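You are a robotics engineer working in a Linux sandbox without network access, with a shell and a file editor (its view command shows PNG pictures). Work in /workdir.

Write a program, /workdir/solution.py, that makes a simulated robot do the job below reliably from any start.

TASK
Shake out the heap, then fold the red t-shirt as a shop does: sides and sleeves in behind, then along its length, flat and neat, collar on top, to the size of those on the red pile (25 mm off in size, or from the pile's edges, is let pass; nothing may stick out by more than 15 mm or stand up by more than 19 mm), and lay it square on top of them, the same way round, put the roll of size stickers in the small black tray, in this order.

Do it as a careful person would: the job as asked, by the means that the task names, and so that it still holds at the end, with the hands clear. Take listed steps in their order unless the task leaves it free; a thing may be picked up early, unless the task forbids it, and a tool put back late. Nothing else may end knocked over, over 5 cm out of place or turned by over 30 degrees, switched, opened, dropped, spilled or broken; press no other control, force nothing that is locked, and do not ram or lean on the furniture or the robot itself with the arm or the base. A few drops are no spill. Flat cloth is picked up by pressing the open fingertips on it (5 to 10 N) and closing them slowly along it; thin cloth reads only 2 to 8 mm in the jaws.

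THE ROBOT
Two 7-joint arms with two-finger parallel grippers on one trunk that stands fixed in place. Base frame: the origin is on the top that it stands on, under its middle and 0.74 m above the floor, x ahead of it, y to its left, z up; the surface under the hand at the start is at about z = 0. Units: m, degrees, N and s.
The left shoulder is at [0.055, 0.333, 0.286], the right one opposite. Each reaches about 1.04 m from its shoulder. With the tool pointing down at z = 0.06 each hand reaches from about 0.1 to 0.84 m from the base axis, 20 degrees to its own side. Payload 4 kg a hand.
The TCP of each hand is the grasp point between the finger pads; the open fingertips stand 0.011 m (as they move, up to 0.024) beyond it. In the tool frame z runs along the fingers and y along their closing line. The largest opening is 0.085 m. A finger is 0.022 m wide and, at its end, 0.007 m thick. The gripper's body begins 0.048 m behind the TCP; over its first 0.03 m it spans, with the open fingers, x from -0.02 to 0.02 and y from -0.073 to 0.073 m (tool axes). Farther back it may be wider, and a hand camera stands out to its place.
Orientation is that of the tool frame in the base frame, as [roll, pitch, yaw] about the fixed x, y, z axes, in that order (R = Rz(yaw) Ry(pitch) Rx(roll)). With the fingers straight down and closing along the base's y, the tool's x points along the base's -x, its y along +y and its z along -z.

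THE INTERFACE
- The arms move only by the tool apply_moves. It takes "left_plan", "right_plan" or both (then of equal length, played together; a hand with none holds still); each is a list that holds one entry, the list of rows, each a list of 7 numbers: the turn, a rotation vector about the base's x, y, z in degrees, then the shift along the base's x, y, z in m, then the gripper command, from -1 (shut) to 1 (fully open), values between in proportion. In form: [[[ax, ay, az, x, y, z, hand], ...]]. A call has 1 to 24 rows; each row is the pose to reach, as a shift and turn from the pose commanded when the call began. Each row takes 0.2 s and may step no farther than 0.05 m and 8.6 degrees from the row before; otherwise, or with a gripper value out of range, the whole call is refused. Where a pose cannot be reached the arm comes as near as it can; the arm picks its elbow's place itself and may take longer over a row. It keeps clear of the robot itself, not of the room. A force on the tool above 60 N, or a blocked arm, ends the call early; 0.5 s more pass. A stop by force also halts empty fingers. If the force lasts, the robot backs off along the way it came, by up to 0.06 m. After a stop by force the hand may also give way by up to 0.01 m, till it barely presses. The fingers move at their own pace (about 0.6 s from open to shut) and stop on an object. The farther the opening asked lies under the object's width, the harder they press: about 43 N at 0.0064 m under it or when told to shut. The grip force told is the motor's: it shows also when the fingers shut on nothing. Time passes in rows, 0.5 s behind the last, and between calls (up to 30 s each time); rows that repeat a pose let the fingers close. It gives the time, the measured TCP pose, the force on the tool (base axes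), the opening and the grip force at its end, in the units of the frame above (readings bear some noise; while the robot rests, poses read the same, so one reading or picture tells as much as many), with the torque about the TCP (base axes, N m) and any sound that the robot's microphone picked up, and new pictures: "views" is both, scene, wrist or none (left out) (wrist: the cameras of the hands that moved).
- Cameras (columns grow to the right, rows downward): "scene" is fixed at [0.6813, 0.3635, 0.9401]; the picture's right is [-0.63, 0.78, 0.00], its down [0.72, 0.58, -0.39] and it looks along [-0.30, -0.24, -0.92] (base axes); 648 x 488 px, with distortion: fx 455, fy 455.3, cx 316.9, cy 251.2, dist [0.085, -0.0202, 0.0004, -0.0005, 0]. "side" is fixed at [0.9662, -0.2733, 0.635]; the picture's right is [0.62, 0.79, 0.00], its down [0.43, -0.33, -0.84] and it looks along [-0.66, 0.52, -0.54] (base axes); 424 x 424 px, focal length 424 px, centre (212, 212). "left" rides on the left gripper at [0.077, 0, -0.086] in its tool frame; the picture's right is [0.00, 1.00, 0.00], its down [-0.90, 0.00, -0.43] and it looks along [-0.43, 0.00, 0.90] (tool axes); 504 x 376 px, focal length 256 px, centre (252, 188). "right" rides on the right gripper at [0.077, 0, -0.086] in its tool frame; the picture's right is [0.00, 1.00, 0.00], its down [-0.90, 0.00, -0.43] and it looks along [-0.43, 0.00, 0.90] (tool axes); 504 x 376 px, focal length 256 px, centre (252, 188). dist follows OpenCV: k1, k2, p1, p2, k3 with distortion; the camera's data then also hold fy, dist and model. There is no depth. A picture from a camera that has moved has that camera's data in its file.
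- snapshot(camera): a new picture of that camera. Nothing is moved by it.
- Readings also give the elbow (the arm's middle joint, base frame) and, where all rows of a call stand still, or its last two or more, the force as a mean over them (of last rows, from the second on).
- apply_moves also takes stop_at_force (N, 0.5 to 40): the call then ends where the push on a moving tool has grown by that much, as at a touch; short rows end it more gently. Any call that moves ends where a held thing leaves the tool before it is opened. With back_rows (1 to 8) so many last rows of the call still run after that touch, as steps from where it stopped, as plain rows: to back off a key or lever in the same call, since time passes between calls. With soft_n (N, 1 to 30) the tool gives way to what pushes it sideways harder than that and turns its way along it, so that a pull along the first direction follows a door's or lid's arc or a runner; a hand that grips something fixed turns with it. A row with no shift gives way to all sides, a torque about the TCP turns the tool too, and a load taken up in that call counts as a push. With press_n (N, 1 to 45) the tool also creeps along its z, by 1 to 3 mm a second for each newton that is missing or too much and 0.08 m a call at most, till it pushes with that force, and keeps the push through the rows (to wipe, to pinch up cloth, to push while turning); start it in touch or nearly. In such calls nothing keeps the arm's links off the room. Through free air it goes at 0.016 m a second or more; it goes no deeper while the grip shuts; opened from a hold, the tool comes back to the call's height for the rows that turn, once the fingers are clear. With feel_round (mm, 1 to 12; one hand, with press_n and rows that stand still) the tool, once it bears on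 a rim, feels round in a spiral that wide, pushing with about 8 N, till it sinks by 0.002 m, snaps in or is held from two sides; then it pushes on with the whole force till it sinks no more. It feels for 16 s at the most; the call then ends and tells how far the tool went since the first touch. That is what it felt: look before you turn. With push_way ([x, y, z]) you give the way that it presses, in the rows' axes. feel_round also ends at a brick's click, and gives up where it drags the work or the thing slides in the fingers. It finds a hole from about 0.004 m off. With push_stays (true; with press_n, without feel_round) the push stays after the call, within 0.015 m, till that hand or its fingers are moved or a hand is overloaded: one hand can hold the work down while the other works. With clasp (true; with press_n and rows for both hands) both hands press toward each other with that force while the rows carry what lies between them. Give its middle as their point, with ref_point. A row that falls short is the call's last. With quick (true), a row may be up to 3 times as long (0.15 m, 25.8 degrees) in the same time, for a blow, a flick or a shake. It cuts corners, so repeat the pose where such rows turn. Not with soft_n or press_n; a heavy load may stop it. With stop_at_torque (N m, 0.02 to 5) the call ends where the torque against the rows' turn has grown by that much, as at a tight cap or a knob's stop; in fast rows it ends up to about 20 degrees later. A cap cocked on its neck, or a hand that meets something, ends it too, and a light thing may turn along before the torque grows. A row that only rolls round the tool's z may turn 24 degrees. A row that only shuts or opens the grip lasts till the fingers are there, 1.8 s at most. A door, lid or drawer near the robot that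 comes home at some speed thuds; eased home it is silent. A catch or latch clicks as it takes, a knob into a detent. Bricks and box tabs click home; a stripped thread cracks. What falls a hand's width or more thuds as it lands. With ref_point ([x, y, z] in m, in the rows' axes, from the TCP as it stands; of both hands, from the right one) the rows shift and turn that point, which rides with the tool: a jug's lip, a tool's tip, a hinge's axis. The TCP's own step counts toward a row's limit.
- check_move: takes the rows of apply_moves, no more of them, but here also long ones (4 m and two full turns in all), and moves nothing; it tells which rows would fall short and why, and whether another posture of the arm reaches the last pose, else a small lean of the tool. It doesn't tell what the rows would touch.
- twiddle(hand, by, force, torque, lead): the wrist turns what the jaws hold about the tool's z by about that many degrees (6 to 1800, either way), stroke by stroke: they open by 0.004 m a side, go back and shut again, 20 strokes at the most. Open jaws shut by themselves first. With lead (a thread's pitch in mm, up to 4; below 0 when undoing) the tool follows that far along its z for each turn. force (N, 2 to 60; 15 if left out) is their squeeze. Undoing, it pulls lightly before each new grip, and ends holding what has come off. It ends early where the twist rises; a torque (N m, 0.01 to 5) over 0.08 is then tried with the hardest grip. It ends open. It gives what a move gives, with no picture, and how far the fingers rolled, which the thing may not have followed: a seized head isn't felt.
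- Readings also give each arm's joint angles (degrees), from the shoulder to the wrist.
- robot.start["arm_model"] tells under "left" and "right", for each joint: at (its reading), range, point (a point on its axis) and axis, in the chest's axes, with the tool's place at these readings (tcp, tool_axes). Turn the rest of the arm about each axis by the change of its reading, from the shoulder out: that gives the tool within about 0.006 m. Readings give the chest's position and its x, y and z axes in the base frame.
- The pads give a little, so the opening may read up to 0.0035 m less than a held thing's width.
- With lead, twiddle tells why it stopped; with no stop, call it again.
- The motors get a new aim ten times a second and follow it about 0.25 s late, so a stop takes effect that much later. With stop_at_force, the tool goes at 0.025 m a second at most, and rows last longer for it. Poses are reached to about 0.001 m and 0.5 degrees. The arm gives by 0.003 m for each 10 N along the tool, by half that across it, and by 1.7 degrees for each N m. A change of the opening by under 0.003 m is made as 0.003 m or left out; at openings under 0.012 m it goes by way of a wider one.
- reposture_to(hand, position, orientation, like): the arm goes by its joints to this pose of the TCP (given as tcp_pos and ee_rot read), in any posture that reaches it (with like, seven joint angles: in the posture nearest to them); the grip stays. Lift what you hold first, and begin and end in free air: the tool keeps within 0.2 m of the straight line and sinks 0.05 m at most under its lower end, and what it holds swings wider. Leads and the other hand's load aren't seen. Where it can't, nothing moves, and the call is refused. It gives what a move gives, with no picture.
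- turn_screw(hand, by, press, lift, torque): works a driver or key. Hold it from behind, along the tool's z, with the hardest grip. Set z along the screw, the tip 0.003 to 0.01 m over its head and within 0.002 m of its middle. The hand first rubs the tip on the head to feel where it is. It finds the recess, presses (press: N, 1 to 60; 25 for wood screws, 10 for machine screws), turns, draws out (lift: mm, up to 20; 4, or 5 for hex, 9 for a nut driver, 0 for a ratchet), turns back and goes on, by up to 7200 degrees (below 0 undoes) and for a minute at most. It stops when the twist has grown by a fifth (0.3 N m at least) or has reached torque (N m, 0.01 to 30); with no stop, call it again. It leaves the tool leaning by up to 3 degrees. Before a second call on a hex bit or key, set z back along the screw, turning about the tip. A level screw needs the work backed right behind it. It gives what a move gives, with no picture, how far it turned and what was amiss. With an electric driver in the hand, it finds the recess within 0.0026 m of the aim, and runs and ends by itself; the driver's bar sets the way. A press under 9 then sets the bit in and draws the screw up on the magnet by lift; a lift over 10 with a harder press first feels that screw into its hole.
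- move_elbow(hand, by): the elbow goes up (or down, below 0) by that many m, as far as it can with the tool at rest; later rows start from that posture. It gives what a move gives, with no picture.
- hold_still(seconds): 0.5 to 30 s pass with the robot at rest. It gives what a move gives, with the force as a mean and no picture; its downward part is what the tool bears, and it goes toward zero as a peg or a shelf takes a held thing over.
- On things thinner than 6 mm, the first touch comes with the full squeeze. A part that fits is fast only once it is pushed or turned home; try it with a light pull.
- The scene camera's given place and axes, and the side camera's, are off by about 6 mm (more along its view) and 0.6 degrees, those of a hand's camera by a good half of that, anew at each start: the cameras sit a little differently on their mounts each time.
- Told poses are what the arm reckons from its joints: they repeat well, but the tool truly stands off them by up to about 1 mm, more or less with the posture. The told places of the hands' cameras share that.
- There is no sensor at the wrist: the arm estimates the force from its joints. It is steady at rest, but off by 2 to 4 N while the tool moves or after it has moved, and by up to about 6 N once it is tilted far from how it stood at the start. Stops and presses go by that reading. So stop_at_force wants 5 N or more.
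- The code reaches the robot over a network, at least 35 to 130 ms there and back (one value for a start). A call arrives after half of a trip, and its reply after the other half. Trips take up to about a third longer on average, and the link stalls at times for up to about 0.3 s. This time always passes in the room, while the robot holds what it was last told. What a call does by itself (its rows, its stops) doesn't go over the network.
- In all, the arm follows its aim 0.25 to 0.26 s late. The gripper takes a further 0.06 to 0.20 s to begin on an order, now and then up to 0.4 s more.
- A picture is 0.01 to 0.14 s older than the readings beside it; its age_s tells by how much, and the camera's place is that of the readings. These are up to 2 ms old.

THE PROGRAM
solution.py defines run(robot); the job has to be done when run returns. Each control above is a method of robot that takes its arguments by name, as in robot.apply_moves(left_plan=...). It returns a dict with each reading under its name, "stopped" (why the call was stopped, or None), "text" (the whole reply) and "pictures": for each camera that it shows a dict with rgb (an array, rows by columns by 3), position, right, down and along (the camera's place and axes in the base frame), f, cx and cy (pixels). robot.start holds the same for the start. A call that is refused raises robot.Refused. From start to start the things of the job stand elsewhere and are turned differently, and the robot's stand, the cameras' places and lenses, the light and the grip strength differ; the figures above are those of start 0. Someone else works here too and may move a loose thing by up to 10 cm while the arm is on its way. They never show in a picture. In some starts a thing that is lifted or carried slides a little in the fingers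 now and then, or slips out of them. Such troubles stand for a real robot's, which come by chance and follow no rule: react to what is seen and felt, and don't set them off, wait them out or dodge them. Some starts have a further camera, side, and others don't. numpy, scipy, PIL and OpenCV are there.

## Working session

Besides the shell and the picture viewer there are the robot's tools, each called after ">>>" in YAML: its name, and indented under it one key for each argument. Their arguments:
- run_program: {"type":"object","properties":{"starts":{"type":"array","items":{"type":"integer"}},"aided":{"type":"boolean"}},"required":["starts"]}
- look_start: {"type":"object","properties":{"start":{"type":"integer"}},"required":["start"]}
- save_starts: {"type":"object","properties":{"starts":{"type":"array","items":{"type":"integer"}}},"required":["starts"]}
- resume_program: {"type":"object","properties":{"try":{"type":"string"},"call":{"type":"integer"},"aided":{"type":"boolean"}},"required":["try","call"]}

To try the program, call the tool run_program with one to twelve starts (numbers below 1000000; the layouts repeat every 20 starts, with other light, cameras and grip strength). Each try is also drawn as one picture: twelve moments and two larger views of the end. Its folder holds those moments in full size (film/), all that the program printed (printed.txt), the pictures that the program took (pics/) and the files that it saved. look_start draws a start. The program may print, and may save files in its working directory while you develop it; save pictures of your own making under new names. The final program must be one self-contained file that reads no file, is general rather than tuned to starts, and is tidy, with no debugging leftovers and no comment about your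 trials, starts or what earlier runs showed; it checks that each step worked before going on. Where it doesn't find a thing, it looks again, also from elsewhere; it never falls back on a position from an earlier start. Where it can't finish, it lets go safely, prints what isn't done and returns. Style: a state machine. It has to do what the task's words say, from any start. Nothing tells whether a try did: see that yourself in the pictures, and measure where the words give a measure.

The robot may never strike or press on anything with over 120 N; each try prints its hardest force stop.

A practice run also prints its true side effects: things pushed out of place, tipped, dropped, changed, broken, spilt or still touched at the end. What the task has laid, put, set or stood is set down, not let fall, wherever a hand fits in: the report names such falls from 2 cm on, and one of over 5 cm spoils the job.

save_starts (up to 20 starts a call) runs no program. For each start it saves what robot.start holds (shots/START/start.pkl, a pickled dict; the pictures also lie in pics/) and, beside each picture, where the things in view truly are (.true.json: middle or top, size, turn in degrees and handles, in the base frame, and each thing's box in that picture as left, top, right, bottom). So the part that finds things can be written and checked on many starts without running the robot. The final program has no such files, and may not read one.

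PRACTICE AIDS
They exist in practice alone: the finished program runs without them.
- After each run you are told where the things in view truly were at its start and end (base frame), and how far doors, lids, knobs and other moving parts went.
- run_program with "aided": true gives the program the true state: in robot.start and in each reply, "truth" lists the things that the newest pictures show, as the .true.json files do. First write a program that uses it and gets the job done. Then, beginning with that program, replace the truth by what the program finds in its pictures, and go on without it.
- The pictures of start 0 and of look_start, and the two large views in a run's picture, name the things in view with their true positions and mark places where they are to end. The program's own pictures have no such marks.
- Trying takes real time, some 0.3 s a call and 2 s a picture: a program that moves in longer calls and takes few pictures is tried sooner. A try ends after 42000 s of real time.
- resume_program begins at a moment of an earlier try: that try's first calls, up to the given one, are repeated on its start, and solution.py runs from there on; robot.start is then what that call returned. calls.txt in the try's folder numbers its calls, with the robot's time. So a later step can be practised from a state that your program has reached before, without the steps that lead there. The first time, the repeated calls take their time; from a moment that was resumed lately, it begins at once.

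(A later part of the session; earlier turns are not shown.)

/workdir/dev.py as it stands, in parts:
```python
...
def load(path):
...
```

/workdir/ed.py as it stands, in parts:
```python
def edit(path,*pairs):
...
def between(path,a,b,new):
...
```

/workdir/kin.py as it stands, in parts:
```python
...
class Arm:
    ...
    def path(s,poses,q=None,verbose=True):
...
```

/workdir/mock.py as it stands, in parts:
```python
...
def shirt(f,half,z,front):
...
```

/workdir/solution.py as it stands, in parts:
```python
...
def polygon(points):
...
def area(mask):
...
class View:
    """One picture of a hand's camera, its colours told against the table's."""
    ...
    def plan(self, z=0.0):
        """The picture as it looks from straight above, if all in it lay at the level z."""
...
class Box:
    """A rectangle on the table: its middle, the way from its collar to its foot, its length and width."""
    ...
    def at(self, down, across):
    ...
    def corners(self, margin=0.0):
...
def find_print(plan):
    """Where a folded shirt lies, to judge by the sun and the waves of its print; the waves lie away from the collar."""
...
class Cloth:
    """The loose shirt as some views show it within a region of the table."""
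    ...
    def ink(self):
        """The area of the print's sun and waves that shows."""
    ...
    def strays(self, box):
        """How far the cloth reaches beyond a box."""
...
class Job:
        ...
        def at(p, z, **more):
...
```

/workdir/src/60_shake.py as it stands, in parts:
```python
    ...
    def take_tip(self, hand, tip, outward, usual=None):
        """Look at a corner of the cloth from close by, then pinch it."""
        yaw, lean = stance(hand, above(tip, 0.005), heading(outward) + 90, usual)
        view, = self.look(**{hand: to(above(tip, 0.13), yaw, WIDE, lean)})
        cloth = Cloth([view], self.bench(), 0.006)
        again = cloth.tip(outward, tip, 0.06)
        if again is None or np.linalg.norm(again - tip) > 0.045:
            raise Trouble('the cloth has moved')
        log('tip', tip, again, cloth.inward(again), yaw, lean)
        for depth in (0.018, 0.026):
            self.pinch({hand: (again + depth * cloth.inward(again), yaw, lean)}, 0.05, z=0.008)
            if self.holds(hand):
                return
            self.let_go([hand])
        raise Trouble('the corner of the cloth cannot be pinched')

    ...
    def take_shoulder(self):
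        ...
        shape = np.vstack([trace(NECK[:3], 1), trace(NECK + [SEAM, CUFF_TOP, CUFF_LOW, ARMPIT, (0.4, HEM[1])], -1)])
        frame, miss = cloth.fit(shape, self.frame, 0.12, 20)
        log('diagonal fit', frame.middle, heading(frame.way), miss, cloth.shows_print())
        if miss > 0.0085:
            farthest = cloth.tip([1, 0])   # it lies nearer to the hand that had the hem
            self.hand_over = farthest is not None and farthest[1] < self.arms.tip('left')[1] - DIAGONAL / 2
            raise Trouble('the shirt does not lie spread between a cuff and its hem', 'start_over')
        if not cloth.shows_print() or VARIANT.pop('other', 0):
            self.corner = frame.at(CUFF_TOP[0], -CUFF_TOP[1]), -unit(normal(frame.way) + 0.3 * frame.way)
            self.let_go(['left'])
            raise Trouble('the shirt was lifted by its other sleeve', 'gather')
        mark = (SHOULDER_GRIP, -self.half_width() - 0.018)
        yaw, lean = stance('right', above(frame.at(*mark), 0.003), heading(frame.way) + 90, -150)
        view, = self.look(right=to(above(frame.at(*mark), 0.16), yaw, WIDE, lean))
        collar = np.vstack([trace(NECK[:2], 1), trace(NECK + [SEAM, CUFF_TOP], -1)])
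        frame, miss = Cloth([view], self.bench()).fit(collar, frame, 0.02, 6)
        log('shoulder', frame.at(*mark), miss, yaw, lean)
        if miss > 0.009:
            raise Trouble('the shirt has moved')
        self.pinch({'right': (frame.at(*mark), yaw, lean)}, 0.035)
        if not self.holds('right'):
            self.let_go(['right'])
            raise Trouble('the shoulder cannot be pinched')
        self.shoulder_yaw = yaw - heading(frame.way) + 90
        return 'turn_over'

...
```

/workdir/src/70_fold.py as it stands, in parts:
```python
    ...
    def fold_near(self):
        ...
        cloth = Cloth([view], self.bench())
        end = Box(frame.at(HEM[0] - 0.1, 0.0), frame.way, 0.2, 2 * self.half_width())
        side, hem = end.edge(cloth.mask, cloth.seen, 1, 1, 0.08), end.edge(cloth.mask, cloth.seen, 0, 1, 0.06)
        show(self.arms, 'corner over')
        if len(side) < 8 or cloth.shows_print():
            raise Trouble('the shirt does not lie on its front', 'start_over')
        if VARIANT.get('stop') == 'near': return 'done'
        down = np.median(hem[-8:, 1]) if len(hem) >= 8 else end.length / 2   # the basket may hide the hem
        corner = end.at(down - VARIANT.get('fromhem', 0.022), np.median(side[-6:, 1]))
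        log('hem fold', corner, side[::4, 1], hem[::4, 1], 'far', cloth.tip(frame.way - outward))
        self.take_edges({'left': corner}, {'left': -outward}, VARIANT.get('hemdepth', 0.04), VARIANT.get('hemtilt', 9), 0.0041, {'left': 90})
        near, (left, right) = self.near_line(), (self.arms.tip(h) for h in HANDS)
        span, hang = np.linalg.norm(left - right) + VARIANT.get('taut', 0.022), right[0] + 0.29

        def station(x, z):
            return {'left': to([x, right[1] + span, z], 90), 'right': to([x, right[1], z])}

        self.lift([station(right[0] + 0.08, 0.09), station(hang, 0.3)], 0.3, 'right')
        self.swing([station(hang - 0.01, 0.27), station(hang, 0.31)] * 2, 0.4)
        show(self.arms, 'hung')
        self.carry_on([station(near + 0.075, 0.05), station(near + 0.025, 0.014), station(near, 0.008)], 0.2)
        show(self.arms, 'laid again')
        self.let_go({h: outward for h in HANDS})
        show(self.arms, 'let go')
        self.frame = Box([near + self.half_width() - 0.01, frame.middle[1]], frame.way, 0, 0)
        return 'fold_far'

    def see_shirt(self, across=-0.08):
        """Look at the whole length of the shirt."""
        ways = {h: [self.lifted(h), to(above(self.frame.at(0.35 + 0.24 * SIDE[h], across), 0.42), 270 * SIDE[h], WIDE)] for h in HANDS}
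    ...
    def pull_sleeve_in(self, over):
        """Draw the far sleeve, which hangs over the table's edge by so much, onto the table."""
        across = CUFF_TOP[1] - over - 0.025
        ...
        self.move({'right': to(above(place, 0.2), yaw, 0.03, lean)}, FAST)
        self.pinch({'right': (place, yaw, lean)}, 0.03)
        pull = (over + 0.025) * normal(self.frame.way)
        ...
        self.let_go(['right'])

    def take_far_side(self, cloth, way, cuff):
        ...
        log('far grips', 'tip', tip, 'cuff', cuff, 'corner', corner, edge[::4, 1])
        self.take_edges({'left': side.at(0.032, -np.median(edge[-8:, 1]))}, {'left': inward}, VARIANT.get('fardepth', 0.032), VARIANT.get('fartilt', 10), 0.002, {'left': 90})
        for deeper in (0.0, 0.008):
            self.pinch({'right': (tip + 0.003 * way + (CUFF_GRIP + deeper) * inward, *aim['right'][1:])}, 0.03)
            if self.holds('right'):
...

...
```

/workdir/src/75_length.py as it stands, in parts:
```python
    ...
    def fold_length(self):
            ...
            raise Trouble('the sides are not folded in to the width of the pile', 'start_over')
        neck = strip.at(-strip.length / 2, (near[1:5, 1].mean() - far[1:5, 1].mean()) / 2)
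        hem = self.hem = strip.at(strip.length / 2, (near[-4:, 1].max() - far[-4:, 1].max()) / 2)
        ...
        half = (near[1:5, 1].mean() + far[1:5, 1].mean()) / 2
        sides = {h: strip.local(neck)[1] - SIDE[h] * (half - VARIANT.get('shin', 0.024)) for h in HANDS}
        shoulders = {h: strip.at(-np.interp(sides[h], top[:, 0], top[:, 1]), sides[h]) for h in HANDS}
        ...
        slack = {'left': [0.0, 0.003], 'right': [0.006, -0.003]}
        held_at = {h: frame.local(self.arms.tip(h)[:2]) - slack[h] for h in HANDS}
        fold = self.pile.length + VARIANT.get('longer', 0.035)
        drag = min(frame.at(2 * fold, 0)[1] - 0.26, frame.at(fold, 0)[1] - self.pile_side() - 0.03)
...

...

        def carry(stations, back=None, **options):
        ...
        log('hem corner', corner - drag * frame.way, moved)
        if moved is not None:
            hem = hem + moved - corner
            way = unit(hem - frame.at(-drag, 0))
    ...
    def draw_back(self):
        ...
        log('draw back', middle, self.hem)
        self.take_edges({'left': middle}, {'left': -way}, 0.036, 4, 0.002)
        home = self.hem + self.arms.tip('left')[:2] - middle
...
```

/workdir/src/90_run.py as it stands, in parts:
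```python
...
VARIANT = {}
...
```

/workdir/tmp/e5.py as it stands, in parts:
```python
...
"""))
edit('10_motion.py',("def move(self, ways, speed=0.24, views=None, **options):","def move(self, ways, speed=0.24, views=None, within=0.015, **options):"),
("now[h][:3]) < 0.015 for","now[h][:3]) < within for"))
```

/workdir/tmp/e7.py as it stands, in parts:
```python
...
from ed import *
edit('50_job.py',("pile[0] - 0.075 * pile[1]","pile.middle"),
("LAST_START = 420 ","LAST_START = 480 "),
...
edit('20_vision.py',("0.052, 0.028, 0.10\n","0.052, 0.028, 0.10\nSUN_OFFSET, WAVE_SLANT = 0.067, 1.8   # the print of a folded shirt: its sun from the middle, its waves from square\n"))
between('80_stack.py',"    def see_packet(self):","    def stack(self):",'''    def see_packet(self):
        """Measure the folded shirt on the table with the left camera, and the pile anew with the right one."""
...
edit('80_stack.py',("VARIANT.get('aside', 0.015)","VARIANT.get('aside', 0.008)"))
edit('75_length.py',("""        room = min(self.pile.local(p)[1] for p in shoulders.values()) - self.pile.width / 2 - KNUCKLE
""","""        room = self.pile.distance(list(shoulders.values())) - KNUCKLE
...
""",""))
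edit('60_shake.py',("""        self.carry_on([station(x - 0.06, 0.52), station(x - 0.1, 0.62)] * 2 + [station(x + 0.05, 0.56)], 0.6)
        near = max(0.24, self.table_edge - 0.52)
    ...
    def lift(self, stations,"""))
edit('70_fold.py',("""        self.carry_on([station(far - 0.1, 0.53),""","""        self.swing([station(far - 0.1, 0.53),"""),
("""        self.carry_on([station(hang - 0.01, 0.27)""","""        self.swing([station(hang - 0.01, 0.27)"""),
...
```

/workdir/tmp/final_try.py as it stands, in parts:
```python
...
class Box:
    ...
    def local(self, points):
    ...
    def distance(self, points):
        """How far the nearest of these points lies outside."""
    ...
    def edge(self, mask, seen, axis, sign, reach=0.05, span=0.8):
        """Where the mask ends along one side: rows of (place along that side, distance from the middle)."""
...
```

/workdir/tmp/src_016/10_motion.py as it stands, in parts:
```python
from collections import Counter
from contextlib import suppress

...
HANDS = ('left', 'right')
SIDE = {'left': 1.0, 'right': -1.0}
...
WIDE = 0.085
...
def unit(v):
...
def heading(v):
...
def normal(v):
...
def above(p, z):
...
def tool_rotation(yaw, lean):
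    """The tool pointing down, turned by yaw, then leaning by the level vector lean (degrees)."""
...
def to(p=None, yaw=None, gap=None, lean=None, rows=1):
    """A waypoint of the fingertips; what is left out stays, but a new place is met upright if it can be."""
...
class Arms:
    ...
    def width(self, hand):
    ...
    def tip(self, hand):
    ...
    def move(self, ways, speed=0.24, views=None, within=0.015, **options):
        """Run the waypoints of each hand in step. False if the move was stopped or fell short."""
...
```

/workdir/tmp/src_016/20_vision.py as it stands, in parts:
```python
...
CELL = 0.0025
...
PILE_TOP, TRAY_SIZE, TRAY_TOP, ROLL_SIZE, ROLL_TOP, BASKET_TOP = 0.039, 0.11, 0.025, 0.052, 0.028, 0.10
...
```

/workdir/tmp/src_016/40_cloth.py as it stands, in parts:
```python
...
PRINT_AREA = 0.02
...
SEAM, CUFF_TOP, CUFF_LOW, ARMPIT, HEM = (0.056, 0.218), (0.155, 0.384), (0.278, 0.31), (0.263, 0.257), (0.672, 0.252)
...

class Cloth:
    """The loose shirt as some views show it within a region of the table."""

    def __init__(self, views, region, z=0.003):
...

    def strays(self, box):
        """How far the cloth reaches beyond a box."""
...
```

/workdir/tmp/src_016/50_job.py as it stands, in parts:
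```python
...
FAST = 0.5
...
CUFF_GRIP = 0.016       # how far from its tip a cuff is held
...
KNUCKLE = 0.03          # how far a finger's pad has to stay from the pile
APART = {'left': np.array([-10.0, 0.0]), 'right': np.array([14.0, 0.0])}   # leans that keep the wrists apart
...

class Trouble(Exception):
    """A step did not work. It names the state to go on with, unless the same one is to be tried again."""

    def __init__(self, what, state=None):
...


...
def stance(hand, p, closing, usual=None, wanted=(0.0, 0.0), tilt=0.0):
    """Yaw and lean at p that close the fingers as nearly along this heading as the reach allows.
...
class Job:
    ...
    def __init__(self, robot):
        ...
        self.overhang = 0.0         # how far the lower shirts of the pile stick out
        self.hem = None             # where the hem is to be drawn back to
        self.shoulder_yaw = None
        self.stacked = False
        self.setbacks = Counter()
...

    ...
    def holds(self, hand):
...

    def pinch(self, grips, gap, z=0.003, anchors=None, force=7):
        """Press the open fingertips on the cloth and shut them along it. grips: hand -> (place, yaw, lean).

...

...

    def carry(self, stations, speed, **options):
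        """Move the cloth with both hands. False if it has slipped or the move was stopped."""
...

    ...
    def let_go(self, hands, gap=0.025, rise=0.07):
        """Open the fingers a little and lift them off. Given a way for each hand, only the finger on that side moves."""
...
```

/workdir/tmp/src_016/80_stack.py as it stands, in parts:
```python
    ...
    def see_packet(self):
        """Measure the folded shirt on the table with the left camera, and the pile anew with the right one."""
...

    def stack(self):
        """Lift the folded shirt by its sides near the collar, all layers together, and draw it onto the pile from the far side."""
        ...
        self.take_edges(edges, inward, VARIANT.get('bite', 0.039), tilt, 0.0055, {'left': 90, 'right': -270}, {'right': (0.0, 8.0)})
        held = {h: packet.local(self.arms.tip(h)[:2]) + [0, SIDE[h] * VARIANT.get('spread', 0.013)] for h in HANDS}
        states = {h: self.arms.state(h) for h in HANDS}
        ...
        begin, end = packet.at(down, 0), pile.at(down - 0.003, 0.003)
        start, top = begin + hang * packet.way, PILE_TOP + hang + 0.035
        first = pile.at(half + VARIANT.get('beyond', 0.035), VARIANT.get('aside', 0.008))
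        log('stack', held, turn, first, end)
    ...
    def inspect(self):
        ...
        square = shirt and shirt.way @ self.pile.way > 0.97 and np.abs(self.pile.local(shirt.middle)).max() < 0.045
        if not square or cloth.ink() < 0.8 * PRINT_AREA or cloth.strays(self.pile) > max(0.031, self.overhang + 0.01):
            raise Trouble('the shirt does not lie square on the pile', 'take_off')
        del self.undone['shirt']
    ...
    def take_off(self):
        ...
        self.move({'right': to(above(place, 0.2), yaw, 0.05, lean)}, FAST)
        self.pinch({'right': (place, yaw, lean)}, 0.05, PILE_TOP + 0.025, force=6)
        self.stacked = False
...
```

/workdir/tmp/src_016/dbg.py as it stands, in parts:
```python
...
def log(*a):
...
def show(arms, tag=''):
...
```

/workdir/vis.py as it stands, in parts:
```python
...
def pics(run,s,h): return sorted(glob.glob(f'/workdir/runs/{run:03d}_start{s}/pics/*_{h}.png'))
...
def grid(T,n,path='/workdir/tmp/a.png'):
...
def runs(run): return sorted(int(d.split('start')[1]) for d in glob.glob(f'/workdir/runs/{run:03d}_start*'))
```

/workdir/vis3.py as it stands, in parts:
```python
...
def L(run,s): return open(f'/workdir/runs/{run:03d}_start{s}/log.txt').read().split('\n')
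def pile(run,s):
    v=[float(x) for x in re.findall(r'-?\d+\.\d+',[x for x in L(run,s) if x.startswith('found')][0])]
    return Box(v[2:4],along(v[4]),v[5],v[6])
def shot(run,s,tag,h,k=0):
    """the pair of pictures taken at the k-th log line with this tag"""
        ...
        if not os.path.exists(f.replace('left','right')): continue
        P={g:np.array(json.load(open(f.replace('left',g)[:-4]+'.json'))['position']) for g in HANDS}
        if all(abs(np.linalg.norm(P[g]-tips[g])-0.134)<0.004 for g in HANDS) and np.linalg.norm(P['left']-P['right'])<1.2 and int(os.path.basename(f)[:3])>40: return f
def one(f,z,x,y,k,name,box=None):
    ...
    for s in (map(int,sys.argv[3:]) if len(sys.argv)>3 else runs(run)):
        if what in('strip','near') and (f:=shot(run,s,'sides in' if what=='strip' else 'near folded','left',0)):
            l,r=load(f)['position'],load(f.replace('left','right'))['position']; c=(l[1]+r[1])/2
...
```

```bash
cd /workdir; python - <<'E'
import json,glob
for n in (2,13,19,8):
    for f in glob.glob(f'shots/{n}/pics/*.true.json'):
        T=json.load(open(f)); T=T if isinstance(T,list) else T.get('things',T)
        r=[t for t in T if 'folded' in t.get('name','')]
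        if r: print(n,[{k:v for k,v in t.items() if k not in('box','name')} for t in r]); break
print([t for t in T if t['name']=='red t-shirt'])
E
for s in $(ls -d runs/014_start* | head -12); do grep -A1 -E "^(folded|stacked)" $s/log.txt | grep -v "^--" | sed -E "s/ real=.*//" | tr '\n' ' ' | cut -c1-330; grep "^packet" $s/log.txt | cut -c1-50; done
```

```text
2 [{'centre': [0.518, -0.276, 0.029], 'size': [0.286, 0.372, 0.02], 'yaw': 72.0, 'tilt': 0, 'foot_top_z': [0.02, 0.039]}, {'centre': [0.515, -0.288, 0.009], 'size': [0.286, 0.372, 0.02], 'yaw': 69.0, 'tilt': 0, 'foot_top_z': [-0.004, 0.022]}]
13 [{'centre': [0.436, -0.39, 0.029], 'size': [0.286, 0.372, 0.02], 'yaw': 107.0, 'tilt': 0, 'foot_top_z': [0.02, 0.039]}]
8 [{'centre': [0.463, -0.398, 0.029], 'size': [0.286, 0.372, 0.02], 'yaw': 80.0, 'tilt': 0, 'foot_top_z': [0.02, 0.039]}]
[{'name': 'red t-shirt', 'centre': [0.494, -0.005, 0.041], 'corners': [[0.559, 0.08, 0.058], [0.394, 0.059, 0.008], [0.419, -0.134, 0.009], [0.597, -0.076, 0.009]], 'top_z': 0.131, 'own_corners': [[0.399, -0.018, 0.009], [0.502, 0.017, 0.001], [0.408, -0.112, 0.008], [0.419, 0.059, 0.001]], 'lies_open': 0.12, 'neck': [0.6, -0.039, 0.004], 'box': [38, 241, 179, 370]}]
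folded t=269.3      [[0.261, 0.186, 0.011], [0.334, 0.165, 0.017], [0.333, 0.031, 0.02], [0.388, 0.081, 0.013]] neck [0.332, 0.219, 0.002] top 0.036 open 0.26 stacked t=309.7      [[0.209, -0.546, 0.047], [0.234, -0.46, 0.058], [0.375, -0.435, 0.06], [0.315, -0.408, 0.052]] neck [0.175, -0.475, 0.041] top 0.077 open 0.26 
packet [0.331, 0.054] -90.009 0.362 0.251 sun [0.0
folded t=251.4      [[0.286, 0.172, 0.002], [0.388, 0.157, 0.01], [0.333, 0.038, 0.005], [0.425, 0.087, 0.015]] neck [0.364, 0.216, 0.002] top 0.038 open 0.26 stacked t=288.8      [[0.334, -0.455, 0.043], [0.375, -0.345, 0.048], [0.486, -0.459, 0.044], [0.47, -0.339, 0.053]] neck [0.328, -0.372, 0.043] top 0.078 open 0.27 
packet [0.363, 0.041] -89.104 0.362 0.261 sun [0.0
folded t=257.3      [[0.288, 0.198, 0.002], [0.386, 0.18, 0.016], [0.28, 0.087, 0.009], [0.431, 0.073, 0.015]] neck [0.36, 0.204, 0.002] top 0.038 open 0.25 stacked t=287.9      [[0.235, -0.522, 0.041], [0.275, -0.417, 0.055], [0.377, -0.528, 0.049], [0.458, -0.485, 0.055]] neck [0.232, -0.439, 0.041] top 0.088 open 0.27 
packet [0.377, 0.051] -83.824 0.338 0.263 sun [0.0
folded t=288.9      [[0.271, 0.202, 0.007], [0.322, 0.165, 0.017], [0.329, 0.028, 0.016], [0.409, 0.083, 0.015]] neck [0.329, 0.222, 0.002] top 0.041 open 0.25 stacked t=328.0      [[0.28, -0.515, 0.044], [0.329, -0.441, 0.057], [0.454, -0.399, 0.068], [0.421, -0.383, 0.063]] neck [0.248, -0.456, 0.041] top 0.085 open 0.26 
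packet [0.328, 0.067] -91.612 0.359 0.25 sun [0.06
folded t=261.3      [[0.339, 0.162, 0.006], [0.401, 0.153, 0.01], [0.368, 0.01, 0.007], [0.447, 0.102, 0.014]] neck [0.4, 0.21, 0.002] top 0.038 open 0.26 stacked t=298.5      [[0.354, -0.453, 0.046], [0.353, -0.391, 0.048], [0.483, -0.36, 0.044], [0.446, -0.355, 0.056]] neck [0.278, -0.416, 0.041] top 0.078 open 0.28 
packet [0.388, 0.045] -88.255 0.349 0.253 sun [0.0
folded t=306.2      [[0.224, 0.187, 0.003], [0.31, 0.148, 0.015], [0.308, 0.034, 0.027], [0.391, 0.066, 0.014]] neck [0.308, 0.199, 0.002] top 0.048 open 0.25 stacked t=338.7      [[0.217, -0.526, 0.041], [0.267, -0.428, 0.052], [0.414, -0.415, 0.059], [0.371, -0.374, 0.061]] neck [0.211, -0.427, 0.041] top 0.078 open 0.26 
packet [0.312, 0.046] -89.582 0.357 0.252 sun [0.0
folded t=266.4      [[0.261, 0.163, 0.004], [0.335, 0.145, 0.016], [0.334, 0.016, 0.019], [0.398, 0.097, 0.015]] neck [0.339, 0.218, 0.002] top 0.039 open 0.26 stacked t=299.3      [[0.26, -0.507, 0.042], [0.293, -0.414, 0.055], [0.427, -0.391, 0.066], [0.369, -0.376, 0.063]] neck [0.207, -0.421, 0.041] top 0.08 open 0.28 
packet [0.337, 0.044] -86.337 0.353 0.254 sun [0.0
folded t=276.0      [[0.28, 0.228, 0.002], [0.355, 0.188, 0.01], [0.25, 0.072, 0.017], [0.415, 0.056, 0.014]] neck [0.367, 0.212, 0.003] top 0.049 open 0.25 stacked t=307.9      [[0.182, -0.541, 0.043], [0.23, -0.441, 0.051], [0.364, -0.528, 0.049], [0.423, -0.4, 0.062]] neck [0.201, -0.447, 0.045] top 0.078 open 0.26 
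packet [0.36, 0.056] -88.129 0.342 0.254 sun [0.07
```

```bash
cd /workdir; cat > vis6.py <<'E'
from vis3 import *
T=[]
for a in sys.argv[1:]:
    run,s=map(int,a.split(':')); f=shot(run,s,'near folded','left',0)
    fs=pics(run,s,'left'); g=fs[fs.index(f)-1]; p=load(g)['position']
    ls=L(run,s); h=[x for x in ls if x.startswith('hem fold')][-1]; c=[float(v) for v in re.findall(r'-?\d+\.\d+',h)[:2]]
    w=[re.findall(r'\], (0\.\d+),',x)[0] for x in ls[ls.index(h):] if x.startswith(('pinched','hung','laid again'))][:3]
    X,Y,k=(0.17,0.8),(c[1]-0.3,c[1]+0.1),1.1
    im=one(g,0.004,X,Y,k,a); cv2.circle(im,tuple(int(v) for v in np.array([Y[1]-c[1],X[1]-c[0]])/CELL*k),3,(0,255,0),-1)
    T.append(np.hstack([im,one(f,0.004,X,Y,k,' '.join(x[3:] for x in w))]))
grid(T,4)
E
python vis6.py 16:62 16:44 16:52 16:53 16:55 16:51 16:43 16:79 16:46 16:76 15:56 15:40
```

```text
(no output)
```

View /workdir/tmp/a.png

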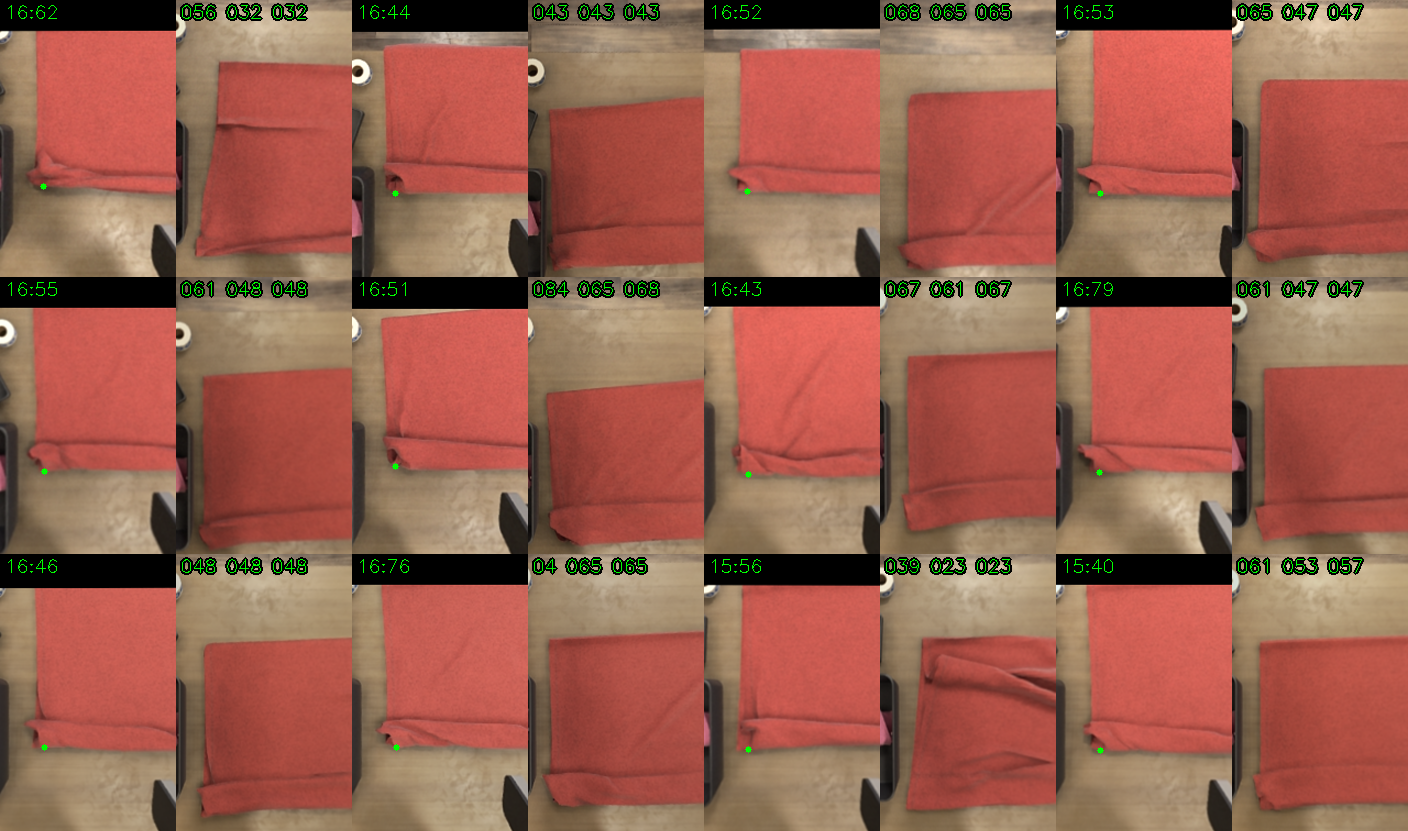

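```bash
cd /workdir; cat > tmp/t1.py <<'E'
import sys; sys.path.insert(0,'/workdir')
from vis3 import *
import solution as P
for run in (15,16):
  for s in runs(run):
    ls=L(run,s); i=[k for k,l in enumerate(ls) if l.startswith('strip')]
    if not i: continue
    o=[]
    for l in ls[i[0]:]:
        if l.startswith(('pinched','dragged')): o.append(l[0]+'/'.join(x[4:] for x in re.findall(r'\], (0\.\d+),',l)))
        if l.startswith('dragged'): break
    ne=[l for l in ls if l.startswith('far fit')][-1]; ne=eval(ne.split('near edge')[1])
    r=''
    if any(l.startswith('stacked') for l in ls):
        b=pile(run,s); c=P.Cloth([P.View(load(pics(run,s,'right')[-1]),0.085)],P.GRID_X>0.125,0.059); sh=P.find_print(c.plan)
        if sh:
            foot=P.Box(sh.at(0.21,0),sh.way,0.12,0.14); r='spill %.4f'%(P.area(c.plan.red&P.polygon(foot.corners()))/0.14)+' stray %.3f ink %.4f'%(c.strays(b),c.ink())
    print(run,s,' '.join(o),'| near',ne[0],ne[-1],'|',r)
E
python tmp/t1.py
```

```text
15 40 p3/53 d27/27 | near 0.145 0.13 | spill 0.0000 stray 0.020 ink 0.0200
15 41 p51/2 d47/2 | near 0.14 0.141 | spill 0.0000 stray 0.006 ink 0.0202
15 45 p37/51 d37/17 | near 0.134 0.135 | spill 0.0000 stray 0.011 ink 0.0199
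15 47 p61/65 d31/31 | near 0.137 0.143 | spill 0.0000 stray 0.012 ink 0.0201
15 48 p4/68 d36/2 | near 0.142 0.132 | 
15 49 p48/53 d39/25 | near 0.144 0.131 | spill 0.0000 stray 0.023 ink 0.0197
15 50 p63/28 d38/28 | near 0.134 0.143 | spill 0.0000 stray 0.007 ink 0.0177
15 54 p24/24 d24/24 | near 0.138 0.148 | spill 0.0000 stray 0.009 ink 0.0189
15 56 p37/44 d32/21 | near 0.119 0.14 | spill 0.0000 stray 0.012 ink 0.0193
15 57 p59/43 d53/4 | near 0.136 0.107 | spill 0.0000 stray 0.018 ink 0.0210
15 59 p44/22 d41/19 | near 0.124 0.13 | 
16 43 p61/4 d45/19 | near 0.151 0.141 | spill 0.0000 stray 0.022 ink 0.0202
16 44 p2/61 d2/32 | near 0.131 0.109 | spill 0.0310 stray 0.035 ink 0.0163
16 46 p52/48 d32/36 | near 0.134 0.137 | spill 0.0000 stray 0.007 ink 0.0180
16 51 p76/76 d4/76 | near 0.125 0.094 | spill 0.0069 stray 0.022 ink 0.0193
16 52 p3/15 p3/3 d19/27 | near 0.149 0.148 | spill 0.0153 stray 0.032 ink 0.0178
16 53 p58/43 d32/22 | near 0.137 0.154 | spill 0.0138 stray 0.019 ink 0.0177
16 55 p35/56 d35/29 | near 0.144 0.138 | spill 0.0181 stray 0.030 ink 0.0169
16 58 p72/65 d4/29 | near 0.128 0.112 | spill 0.0000 stray 0.014 ink 0.0175
16 62 p4/ p4/16 p4/24 p43/ p43/19 p43/32 d43/29 | near 0.142 0.191 | spill 0.0120 stray 0.034 ink 0.0187
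16 68 p6/72 d32/32 | near 0.135 0.154 | spill 0.0000 stray 0.010 ink 0.0200
16 76 p65/51 d36/29 | near 0.139 0.132 | spill 0.0000 stray 0.012 ink 0.0196
16 79 p36/32 d32/29 | near 0.133 0.133 | spill 0.0000 stray 0.010 ink 0.0195
```

```bash
cd /workdir; python3 - <<'E'
from ed import *
edit('10_motion.py', ("from collections import Counter\n", "from collections import Counter, namedtuple\n"))
edit('50_job.py', ('''

class Trouble(Exception):''', '''
# A hold on all layers at an edge: how far in it reaches, how the tool tilts, what the jaws should read at the first
# and at the last attempt, the usual yaw and the wanted lean, and how far outside the edge the outer finger begins.
Bite = namedtuple('Bite', 'edge inward depth tilt least usual lean outside', defaults=(None, (0.0, 0.0), 0.016))


class Trouble(Exception):'''),
("        self.hem = None             # where the hem is to be drawn back to\n",
 "        self.hem = None             # where the hem is to be drawn back to\n        self.hem_corner = None      # where its far corner lay before the collar end covered it\n"))
between('50_job.py', "    def pinch(self", "    def carry(self", '''    def pinch(self, grips, anchors=None, force=7):
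        """Press the open fingertips on the cloth and shut them along it. grips: hand -> (point, yaw, lean, gap).

        With an anchor way, the finger on that side stays where it is and the other comes to it.
        """
        short = {h: 0.013 * (gap / WIDE) ** 2 for h, (*_, gap) in grips.items()}   # open fingers do not reach as far
        self.move({h: to(p + [0, 0, 0.045], yaw, gap, lean) for h, (p, yaw, lean, gap) in grips.items()}, FAST)
        self.move({h: to(p + [0, 0, 0.004] + short[h] * tool_rotation(yaw, lean).apply([0, 0, 1]), lean=lean)
                   for h, (p, yaw, lean, _) in grips.items()}, 0.15)
        ways = {}
        for hand, (_, yaw, lean, gap) in grips.items():
            closing, state = tool_rotation(yaw, lean).apply([0, 1, 0])[:2], self.arms.state(hand)
            drift = (unit(closing) @ anchors[hand]) * gap / 2 if anchors else 0.0
            shut = state[:3] + above(drift * closing, 0) - short[hand] * above(np.radians(lean), 0)
            ways[hand] = [to(rows=3), to(shut, gap=0.0, lean=state[4:6], rows=5), to()]
        self.move(ways, press_n=force)
        show(self.arms, 'pinched')

    def take_edges(self, **bites):
        """Scoop up all layers at an edge with each of these hands, and try again where the jaws hold too little.

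        The tool tilts so that the outer finger runs on the table and pushes the edge up against the inner one.
        """
        empty, inward = list(bites), {h: bite.inward for h, bite in bites.items()}
        for share, steeper in ((0.0, 0), (0.5, 5), (1.0, 2)):
            grips, depths = {}, {}
            for hand in empty:
                bite = bites[hand]
                depths[hand] = min(bite.depth + 0.016 * share, WIDE - bite.outside)
                gap, slope = depths[hand] + bite.outside, bite.tilt + min(steeper, bite.tilt)
                p = above(bite.edge + (depths[hand] - gap / 2) * bite.inward, max(0.006, gap / 2 * np.sin(np.radians(slope)) + 0.001))
                grips[hand] = (p, *stance(hand, p, heading(bite.inward), bite.usual, bite.lean, slope), gap)
            log('edge grips', *[(h, np.round(p, 3).tolist(), round(y), np.round(l).tolist(), round(g, 3)) for h, (p, y, l, g) in grips.items()])
            self.move({h: to(above(p, np.clip(self.arms.tip(h)[2], 0.07, 0.14)), yaw, gap, lean - inward[h] * (lean @ inward[h]))
                       for h, (p, yaw, lean, gap) in grips.items()}, FAST)
            self.pinch(grips, inward)
            empty = [h for h in empty if self.arms.width(h) < np.interp(share, [0, 1], bites[h].least) or not self.holds(h)]
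            if not empty:
                return
            self.let_go({h: -inward[h] for h in empty}, max(depths[h] for h in empty))
        self.let_go({h: -inward[h] for h in bites if h not in empty})
        raise Trouble('the edge of the cloth cannot be pinched')

''')
edit('60_shake.py',
 ("self.pinch({hand: (again + depth * cloth.inward(again), yaw, lean)}, 0.05, z=0.008)", "self.pinch({hand: (above(again + depth * cloth.inward(again), 0.008), yaw, lean, 0.05)})"),
 ("self.pinch({'right': (frame.at(*mark), yaw, lean)}, 0.035)", "self.pinch({'right': (above(frame.at(*mark), 0.003), yaw, lean, 0.035)})"),
 ("            self.corner = frame.at(CUFF_TOP[0], -CUFF_TOP[1]), -unit(normal(frame.way) + 0.3 * frame.way)\n", "            self.corner = cuff_of(frame)\n"))
edit('40_cloth.py', ('''

class Cloth:''', '''

def cuff_of(frame):
    """The tip of the sleeve on the minus side of a flat shirt, and the way it points."""
    return frame.at(CUFF_TOP[0], -CUFF_TOP[1]), -unit(normal(frame.way) + 0.3 * frame.way)


class Cloth:'''),
('''    def strays(self, box):''', '''    def spill(self, shirt):
        """How far plain cloth shows beyond the print, which runs over the foot of a folded shirt."""
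        foot = Box(shirt.at(0.21, 0), shirt.way, 0.12, 0.14)
        return area(self.plan.red & polygon(foot.corners())) / foot.width

    def strays(self, box):'''))
edit('70_fold.py',
 ("VARIANT.get('fromhem', 0.022)", "0.028"),
 ("self.take_edges({'left': corner}, {'left': -outward}, VARIANT.get('hemdepth', 0.04), VARIANT.get('hemtilt', 9), 0.0041, {'left': 90})",
  "self.take_edges(left=Bite(corner, -outward, 0.04, 9, (0.0041, 0.0037), 90))"),
 ("        show(self.arms, 'hung')\n", "        show(self.arms, 'hung')\n        twisted = self.arms.width('left') < 0.0036   # front and back have shifted if a layer has dropped\n"),
 ("frame.way, 0, 0)\n        return 'fold_far'", """frame.way, 0, 0)
        if twisted:
            self.corner = cuff_of(self.frame)
            raise Trouble('a layer of the hem has slipped from the fingers', 'gather')
        return 'fold_far'"""),
 ("self.pinch({'right': (place, yaw, lean)}, 0.03)", "self.pinch({'right': (above(place, 0.003), yaw, lean, 0.03)})"),
 ("self.take_edges({'left': side.at(0.032, -np.median(edge[-8:, 1]))}, {'left': inward}, VARIANT.get('fardepth', 0.032), VARIANT.get('fartilt', 10), 0.002, {'left': 90})",
  "self.take_edges(left=Bite(side.at(0.032, -np.median(edge[-8:, 1])), inward, 0.032, 10, (0.002, 0.002), 90))"),
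 ("self.pinch({'right': (tip + 0.003 * way + (CUFF_GRIP + deeper) * inward, *aim['right'][1:])}, 0.03)",
  "self.pinch({'right': (above(tip + 0.003 * way + (CUFF_GRIP + deeper) * inward, 0.003), *aim['right'][1:], 0.03)})"))
between('75_length.py', "        sides = {h:", "        held_at =", '''        bites = {}
        for hand, least in (('left', 0.0032), ('right', 0.0026)):
            side = strip.local(neck)[1] - SIDE[hand] * (half - 0.024)
            shoulder = strip.at(-np.interp(side, top[:, 0], top[:, 1]), side)
            room = self.pile.distance([shoulder]) - KNUCKLE
            # A tilt takes room, and far to the right the wrists would meet.
            tilt = np.clip(min(100 * (neck[1] + 0.26), 1000 * (room - 0.014)), 0, 5)
            log('room', hand, room)
            bites[hand] = Bite(shoulder, frame.way, 0.038, tilt, (least, 0.002), None, APART[hand], np.clip(room, 0.0, 0.016))
        self.take_edges(**bites)
        slack = {'left': [0.0, -0.001], 'right': [0.004, -0.007]}
''')
edit('75_length.py', ("VARIANT.get('longer', 0.035)", "0.028"),
 ("        if moved is not None:\n", "        self.hem_corner = moved\n        if moved is not None:\n"),
 ("self.take_edges({'left': middle}, {'left': -way}, 0.036, 4, 0.002)", "self.take_edges(left=Bite(middle, -way, 0.036, 4, (0.002, 0.002)))"))
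between('80_stack.py', "    def stack(self):", "        held = {h:", '''    def take_packet(self, cloth):
        """Pinch both halves at either side, a little behind the hem. The more they are offset, the deeper the fingers reach."""
        packet = self.packet
        down = max(2 * packet.length - HEM[0] + 0.05, 0.062) - packet.length / 2
        edges = {h: packet.edge(cloth.mask, cloth.seen, 1, SIDE[h]) for h in HANDS}
        halves = {h: np.interp(down + np.linspace(0, 0.03, 4), *edge.T).max() for h, edge in edges.items()}
        wider = sum(halves.values()) - self.strip_width - 0.014
        hidden = 0.0 if self.hem_corner is None else halves['left'] - packet.local(self.hem_corner)[1] - 0.008
        tilt = np.interp(packet.at(down, -halves['right'])[1], [0.24, 0.32], [13, 6])   # far to the left, the wrists would meet
        log('offsets', wider, hidden, 'down', down + packet.length / 2)
        bites = {}
        for hand, deeper, usual, lean in (('left', max(wider, hidden), 90, (0.0, 0.0)), ('right', wider, -270, (0.0, 8.0))):
            depth = 0.039 + np.clip(deeper, 0.0, 0.024)
            bites[hand] = Bite(packet.at(down, SIDE[hand] * halves[hand]), -SIDE[hand] * normal(packet.way), depth,
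                               tilt * 0.055 / (depth + 0.016), (0.0058, 0.0054), usual, lean)
        self.take_edges(**bites)

    def stack(self):
        """Lift the folded shirt by its sides near the collar, all layers together, and draw it onto the pile from the far side."""
        cloth = self.see_packet()
        show(self.arms, 'folded')
        self.take_packet(cloth)
        packet, pile, half = self.packet, self.pile, self.packet.length / 2
''')
edit('75_length.py', ("        neck = strip.at(", "        self.strip_width = strip.width\n        neck = strip.at("))
edit('50_job.py', ("        self.shoulder_yaw = None\n", "        self.shoulder_yaw = self.strip_width = None\n"))
edit('80_stack.py', ("self.pinch({'right': (place, yaw, lean)}, 0.05, PILE_TOP + 0.025, force=6)", "self.pinch({'right': (above(place, PILE_TOP + 0.025), yaw, lean, 0.05)}, force=6)"),
 ("""        if not square or cloth.ink() < 0.8 * PRINT_AREA or cloth.strays(self.pile) > max(0.031, self.overhang + 0.01):
""", """        flat = square and cloth.ink() > 0.8 * PRINT_AREA and cloth.spill(shirt) < 0.011
        if not flat or cloth.strays(self.pile) > max(0.031, self.overhang + 0.01):
"""))
E
grep -n "pinch(\|take_edges(" src/*.py | cut -c1-150; ./mk.sh | cut -c1-330; grep -h "offsets\|^room" tmp/mock{3,9,4}.log; grep -h "edge grips" tmp/mock3.log
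```

```text
src/50_job.py:132:    def pinch(self, grips, anchors=None, force=7):
src/50_job.py:150:    def take_edges(self, **bites):
src/50_job.py:167:            self.pinch(grips, inward)
src/60_shake.py:27:            self.pinch({hand: (above(again + depth * cloth.inward(again), 0.008), yaw, lean, 0.05)})
src/60_shake.py:140:        self.pinch({'right': (above(frame.at(*mark), 0.003), yaw, lean, 0.035)})
src/70_fold.py:58:        self.take_edges(left=Bite(corner, -outward, 0.04, 9, (0.0041, 0.0037), 90))
src/70_fold.py:90:        self.pinch({'right': (above(place, 0.003), yaw, lean, 0.03)})
src/70_fold.py:111:        self.take_edges(left=Bite(side.at(0.032, -np.median(edge[-8:, 1])), inward, 0.032, 10, (0.002, 0.002), 90))
src/70_fold.py:113:            self.pinch({'right': (above(tip + 0.003 * way + (CUFF_GRIP + deeper) * inward, 0.003), *aim['right'][1:], 0.03)})
src/75_length.py:31:        self.take_edges(**bites)
src/75_length.py:82:        self.take_edges(left=Bite(middle, -way, 0.036, 4, (0.002, 0.002)))
src/80_stack.py:46:        self.take_edges(**bites)
src/80_stack.py:109:        self.pinch({'right': (above(place, PILE_TOP + 0.025), yaw, lean, 0.05)}, force=6)

start 14  surey fings clell cleay gater shake sprad taker turer folar folar folth stackcall 95 right short [0.    1.897] [ 107.  -21.   32.  120.   23.   68. -173.] [ 0.23 -0.12  0.32]  insct retay stoll chell leaveDone.  time 277 calls 116  
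start 12  surey fings clell cleay gater shake sprad taker turer folar folar folth stack insct retay stoll chell leaveDone.  time 281 calls 117  
start 15  surey fings clell cleay gater shake sprad taker turer folar folar folth stackcall 89 right short [0.    1.599] [ 107.  -21.   32.  120.   23.   68. -173.] [ 0.23 -0.12  0.32]  insct retay stoll chell leaveDone.  time 267 calls 111  
start 3  surey fings clell cleay gater shake sprad taker turer folar folar folth stack insct retay stoll chell leaveDone.  time 265 calls 110  
start 5  surey fings clell cleay gater shake sprad taker turer folar folar folth stack insct retay stoll chell leaveDone.  time 255 calls 107  
start 9  surey fings clell cleay gater shake sprad taker turer folar folar folth stack insct retay stoll chell leaveDone.  time 263 calls 109  
start 4  surey fings clell cleay gater shake sprad taker turer folar folar folth stackcall 96 right short [0.    1.767] [ 107.  -21.   32.  120.   23.   68. -173.] [ 0.23 -0.12  0.32] call 97 right short [0.002 0.376] [129. -53.  97.  40.  50. 115.   7.] [ 0.56 -0.56  0.37]  insct retay stoll chell leaveDone.  time 280 calls 117
start 0  surey fings clell cleay gater shake sprad taker turer folar folar folth stack insct retay stoll chell leaveDone.  time 266 calls 110  
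room left 0.04
room right 0.082
offsets -0.011 -0.002 down 0.077
room left 0.039
room right 0.105
offsets -0.012 -0.004 down 0.079
room left 0.004
room right 0.02
offsets -0.011 -0.005 down 0.075
edge grips ('left', [0.368, 0.442, 0.006], 90, [9.0, 0.0], 0.056)
edge grips ('left', [0.619, 0.448, 0.006], 90, [-10.0, 0.0], 0.048)
edge grips ('left', [0.49, -0.173, 0.006], 180, [-8.0, 5.0], np.float64(0.054)) ('right', [0.26, -0.174, 0.006], -180, [-3.0, 5.0], np.float64(0.054))
edge grips ('left', [0.505, 0.153, 0.007], 90, [-13.0, 0.0], np.float64(0.055)) ('right', [0.247, 0.153, 0.007], -270, [13.0, 8.0], np.float64(0.055))
```

```bash
cd /workdir; sed -n '/^folded/,/^stacked/p' runs/016_start44/log.txt | sed -E "s/ real=[0-9]+//; s/array//g; s/\[[-0-9.]+, [-0-9.]+, [-0-9.]+\], (0\.0)/\1/g" | cut -c1-260; python3 - <<'E'
from ed import *
edit('80_stack.py', ("        start, top = begin + hang * packet.way, PILE_TOP + hang + 0.035\n",
"        start = np.maximum(begin + 0.8 * hang * packet.way, [0.345, -np.inf])   # the right wrist stays clear of its shoulder\n        top = PILE_TOP + hang + 0.035\n"))
E
./mk.sh | cut -c1-300; grep -hE "^(peeled|over the pile|on the pile)" tmp/mock{4,14,15,3}.log | sed -E "s/ real=[0-9]+//;s/\[[-0-9.]+, [-0-9.]+, [-0-9.]+\], (0\.0)/\1/g"
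```

```text
folded t=273.9 ('l', [0.262, 0.05, 0.427], 0.0853, -44) ('r', [0.339, -0.411, 0.461], 0.0853, -40) 
edge grips ('left', [0.457, 0.165], 90, [-13.0, -0.0]) ('right', [0.188, 0.164], -265, [12.0, 9.0]) 0.055
pinched t=284.1 ('l', [0.432, 0.165, 0.005], 0.0052, -50) ('r', [0.215, 0.168, 0.007], 0.0072, -144) 
edge grips ('left', [0.453, 0.165], 90, [-18.0, -0.0]) 0.063
pinched t=292.2 ('l', [0.423, 0.165, 0.005], 0.0064, -51) ('r', [0.215, 0.168, 0.007], 0.0072, -144) 
stack {'left': ([-0.09192865,  0.1098433 ]), 'right': ([-0.09527303, -0.12474796])} 94.67 [0.555, -0.437] [0.242, -0.469]
peeled t=296.0 ('l', [0.436, -0.11, 0.293], 0.0055, -54) ('r', [0.203, -0.109, 0.293], 0.0061, -142) 
over the pile t=301.2 ('l', [0.547, -0.327, 0.351], 0.0055, -38) ('r', [0.563, -0.562, 0.349], 0.0043, -84) 
on the pile t=304.5 ('l', [0.235, -0.36, 0.055], 0.0055, -32) ('r', [0.252, -0.592, 0.055], 0.0043, -73) 
let go t=307.4 ('l', [0.232, -0.333, 0.124], 0.0403, -34) ('r', [0.254, -0.619, 0.124], 0.04, -78) 
== inspect
unwinding right [-138.0, 3.0, -135.1, 77.2, 14.6, 104.0, -83.6]
unwinding right [-151.4, 2.8, -146.9, 77.3, 13.8, 103.9, -82.3]
stacked t=329.6 ('l', [0.362, 0.454, 0.38], 0.0853, 33) ('r', [0.463, -0.447, 0.461], 0.0847, 15) 

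start 14  surey fings clell cleay gater shake sprad taker turer folar folar folth stackcall 95 right short [0.    1.618] [ 122.  -14.   44.  115.   23.   66. -175.] [ 0.23 -0.07  0.32]  insct retay stoll chell leaveDone.  time 278 calls 116  
start 12  surey fings clell cleay gater shake sprad taker turer folar folar folth stack insct retay stoll chell leaveDone.  time 282 calls 117  
start 15  surey fings clell cleay gater shake sprad taker turer folar folar folth stackcall 89 right short [0.    1.108] [ 122.  -14.   44.  115.   23.   66. -175.] [ 0.23 -0.07  0.32]  insct retay stoll chell leaveDone.  time 268 calls 111  
start 3  surey fings clell cleay gater shake sprad taker turer folar folar folth stack insct retay stoll chell leaveDone.  time 265 calls 110  
start 5  surey fings clell cleay gater shake sprad taker turer folar folar folth stack insct retay stoll chell leaveDone.  time 256 calls 107  
start 9  surey fings clell cleay gater shake sprad taker turer folar folar folth stack insct retay stoll chell leaveDone.  time 263 calls 109  
start 4  surey fings clell cleay gater shake sprad taker turer folar folar folth stackcall 96 right short [0.    1.239] [ 122.  -14.   44.  115.   23.   66. -175.] [ 0.23 -0.07  0.32] call 97 right short [0.002 0.441] [129. -53.  96.  40.  50. 115.   7.] [ 0.56 -0.56  0.37]  insct retay stoll chell 
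start 0  surey fings clell cleay gater shake sprad taker turer folar folar folth stack insct retay stoll chell leaveDone.  time 266 calls 110  
peeled t=238.2 ('l', [0.464, -0.062, 0.293], 0.006, -3) ('r', [0.233, -0.062, 0.293], 0.006, 44) 
over the pile t=242.8 ('l', [0.542, -0.327, 0.347], 0.006, 8) ('r', [0.559, -0.556, 0.347], 0.006, 96) 
on the pile t=246.0 ('l', [0.232, -0.354, 0.055], 0.006, 9) ('r', [0.249, -0.584, 0.055], 0.006, 110) 
peeled t=236.4 ('l', [0.464, -0.062, 0.293], 0.006, -3) ('r', [0.233, -0.063, 0.293], 0.006, 44) 
over the pile t=241.2 ('l', [0.581, -0.331, 0.347], 0.006, 6) ('r', [0.572, -0.561, 0.347], 0.006, 97) 
on the pile t=244.4 ('l', [0.269, -0.324, 0.055], 0.006, 8) ('r', [0.261, -0.554, 0.055], 0.006, 108) 
peeled t=222.4 ('l', [0.465, -0.065, 0.293], 0.006, -3) ('r', [0.235, -0.064, 0.293], 0.006, 44) 
over the pile t=227.2 ('l', [0.585, -0.299, 0.347], 0.006, 7) ('r', [0.602, -0.529, 0.347], 0.006, 99) 
on the pile t=230.4 ('l', [0.275, -0.327, 0.055], 0.006, 8) ('r', [0.292, -0.557, 0.055], 0.006, 109) 
peeled t=220.0 ('l', [0.49, -0.066, 0.293], 0.006, -6) ('r', [0.26, -0.065, 0.293], 0.006, 52) 
over the pile t=225.0 ('l', [0.665, -0.24, 0.347], 0.006, 6) ('r', [0.708, -0.467, 0.347], 0.006, 103) 
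on the pile t=228.2 ('l', [0.361, -0.303, 0.055], 0.006, 8) ('r', [0.404, -0.53, 0.055], 0.006, 111) 
```

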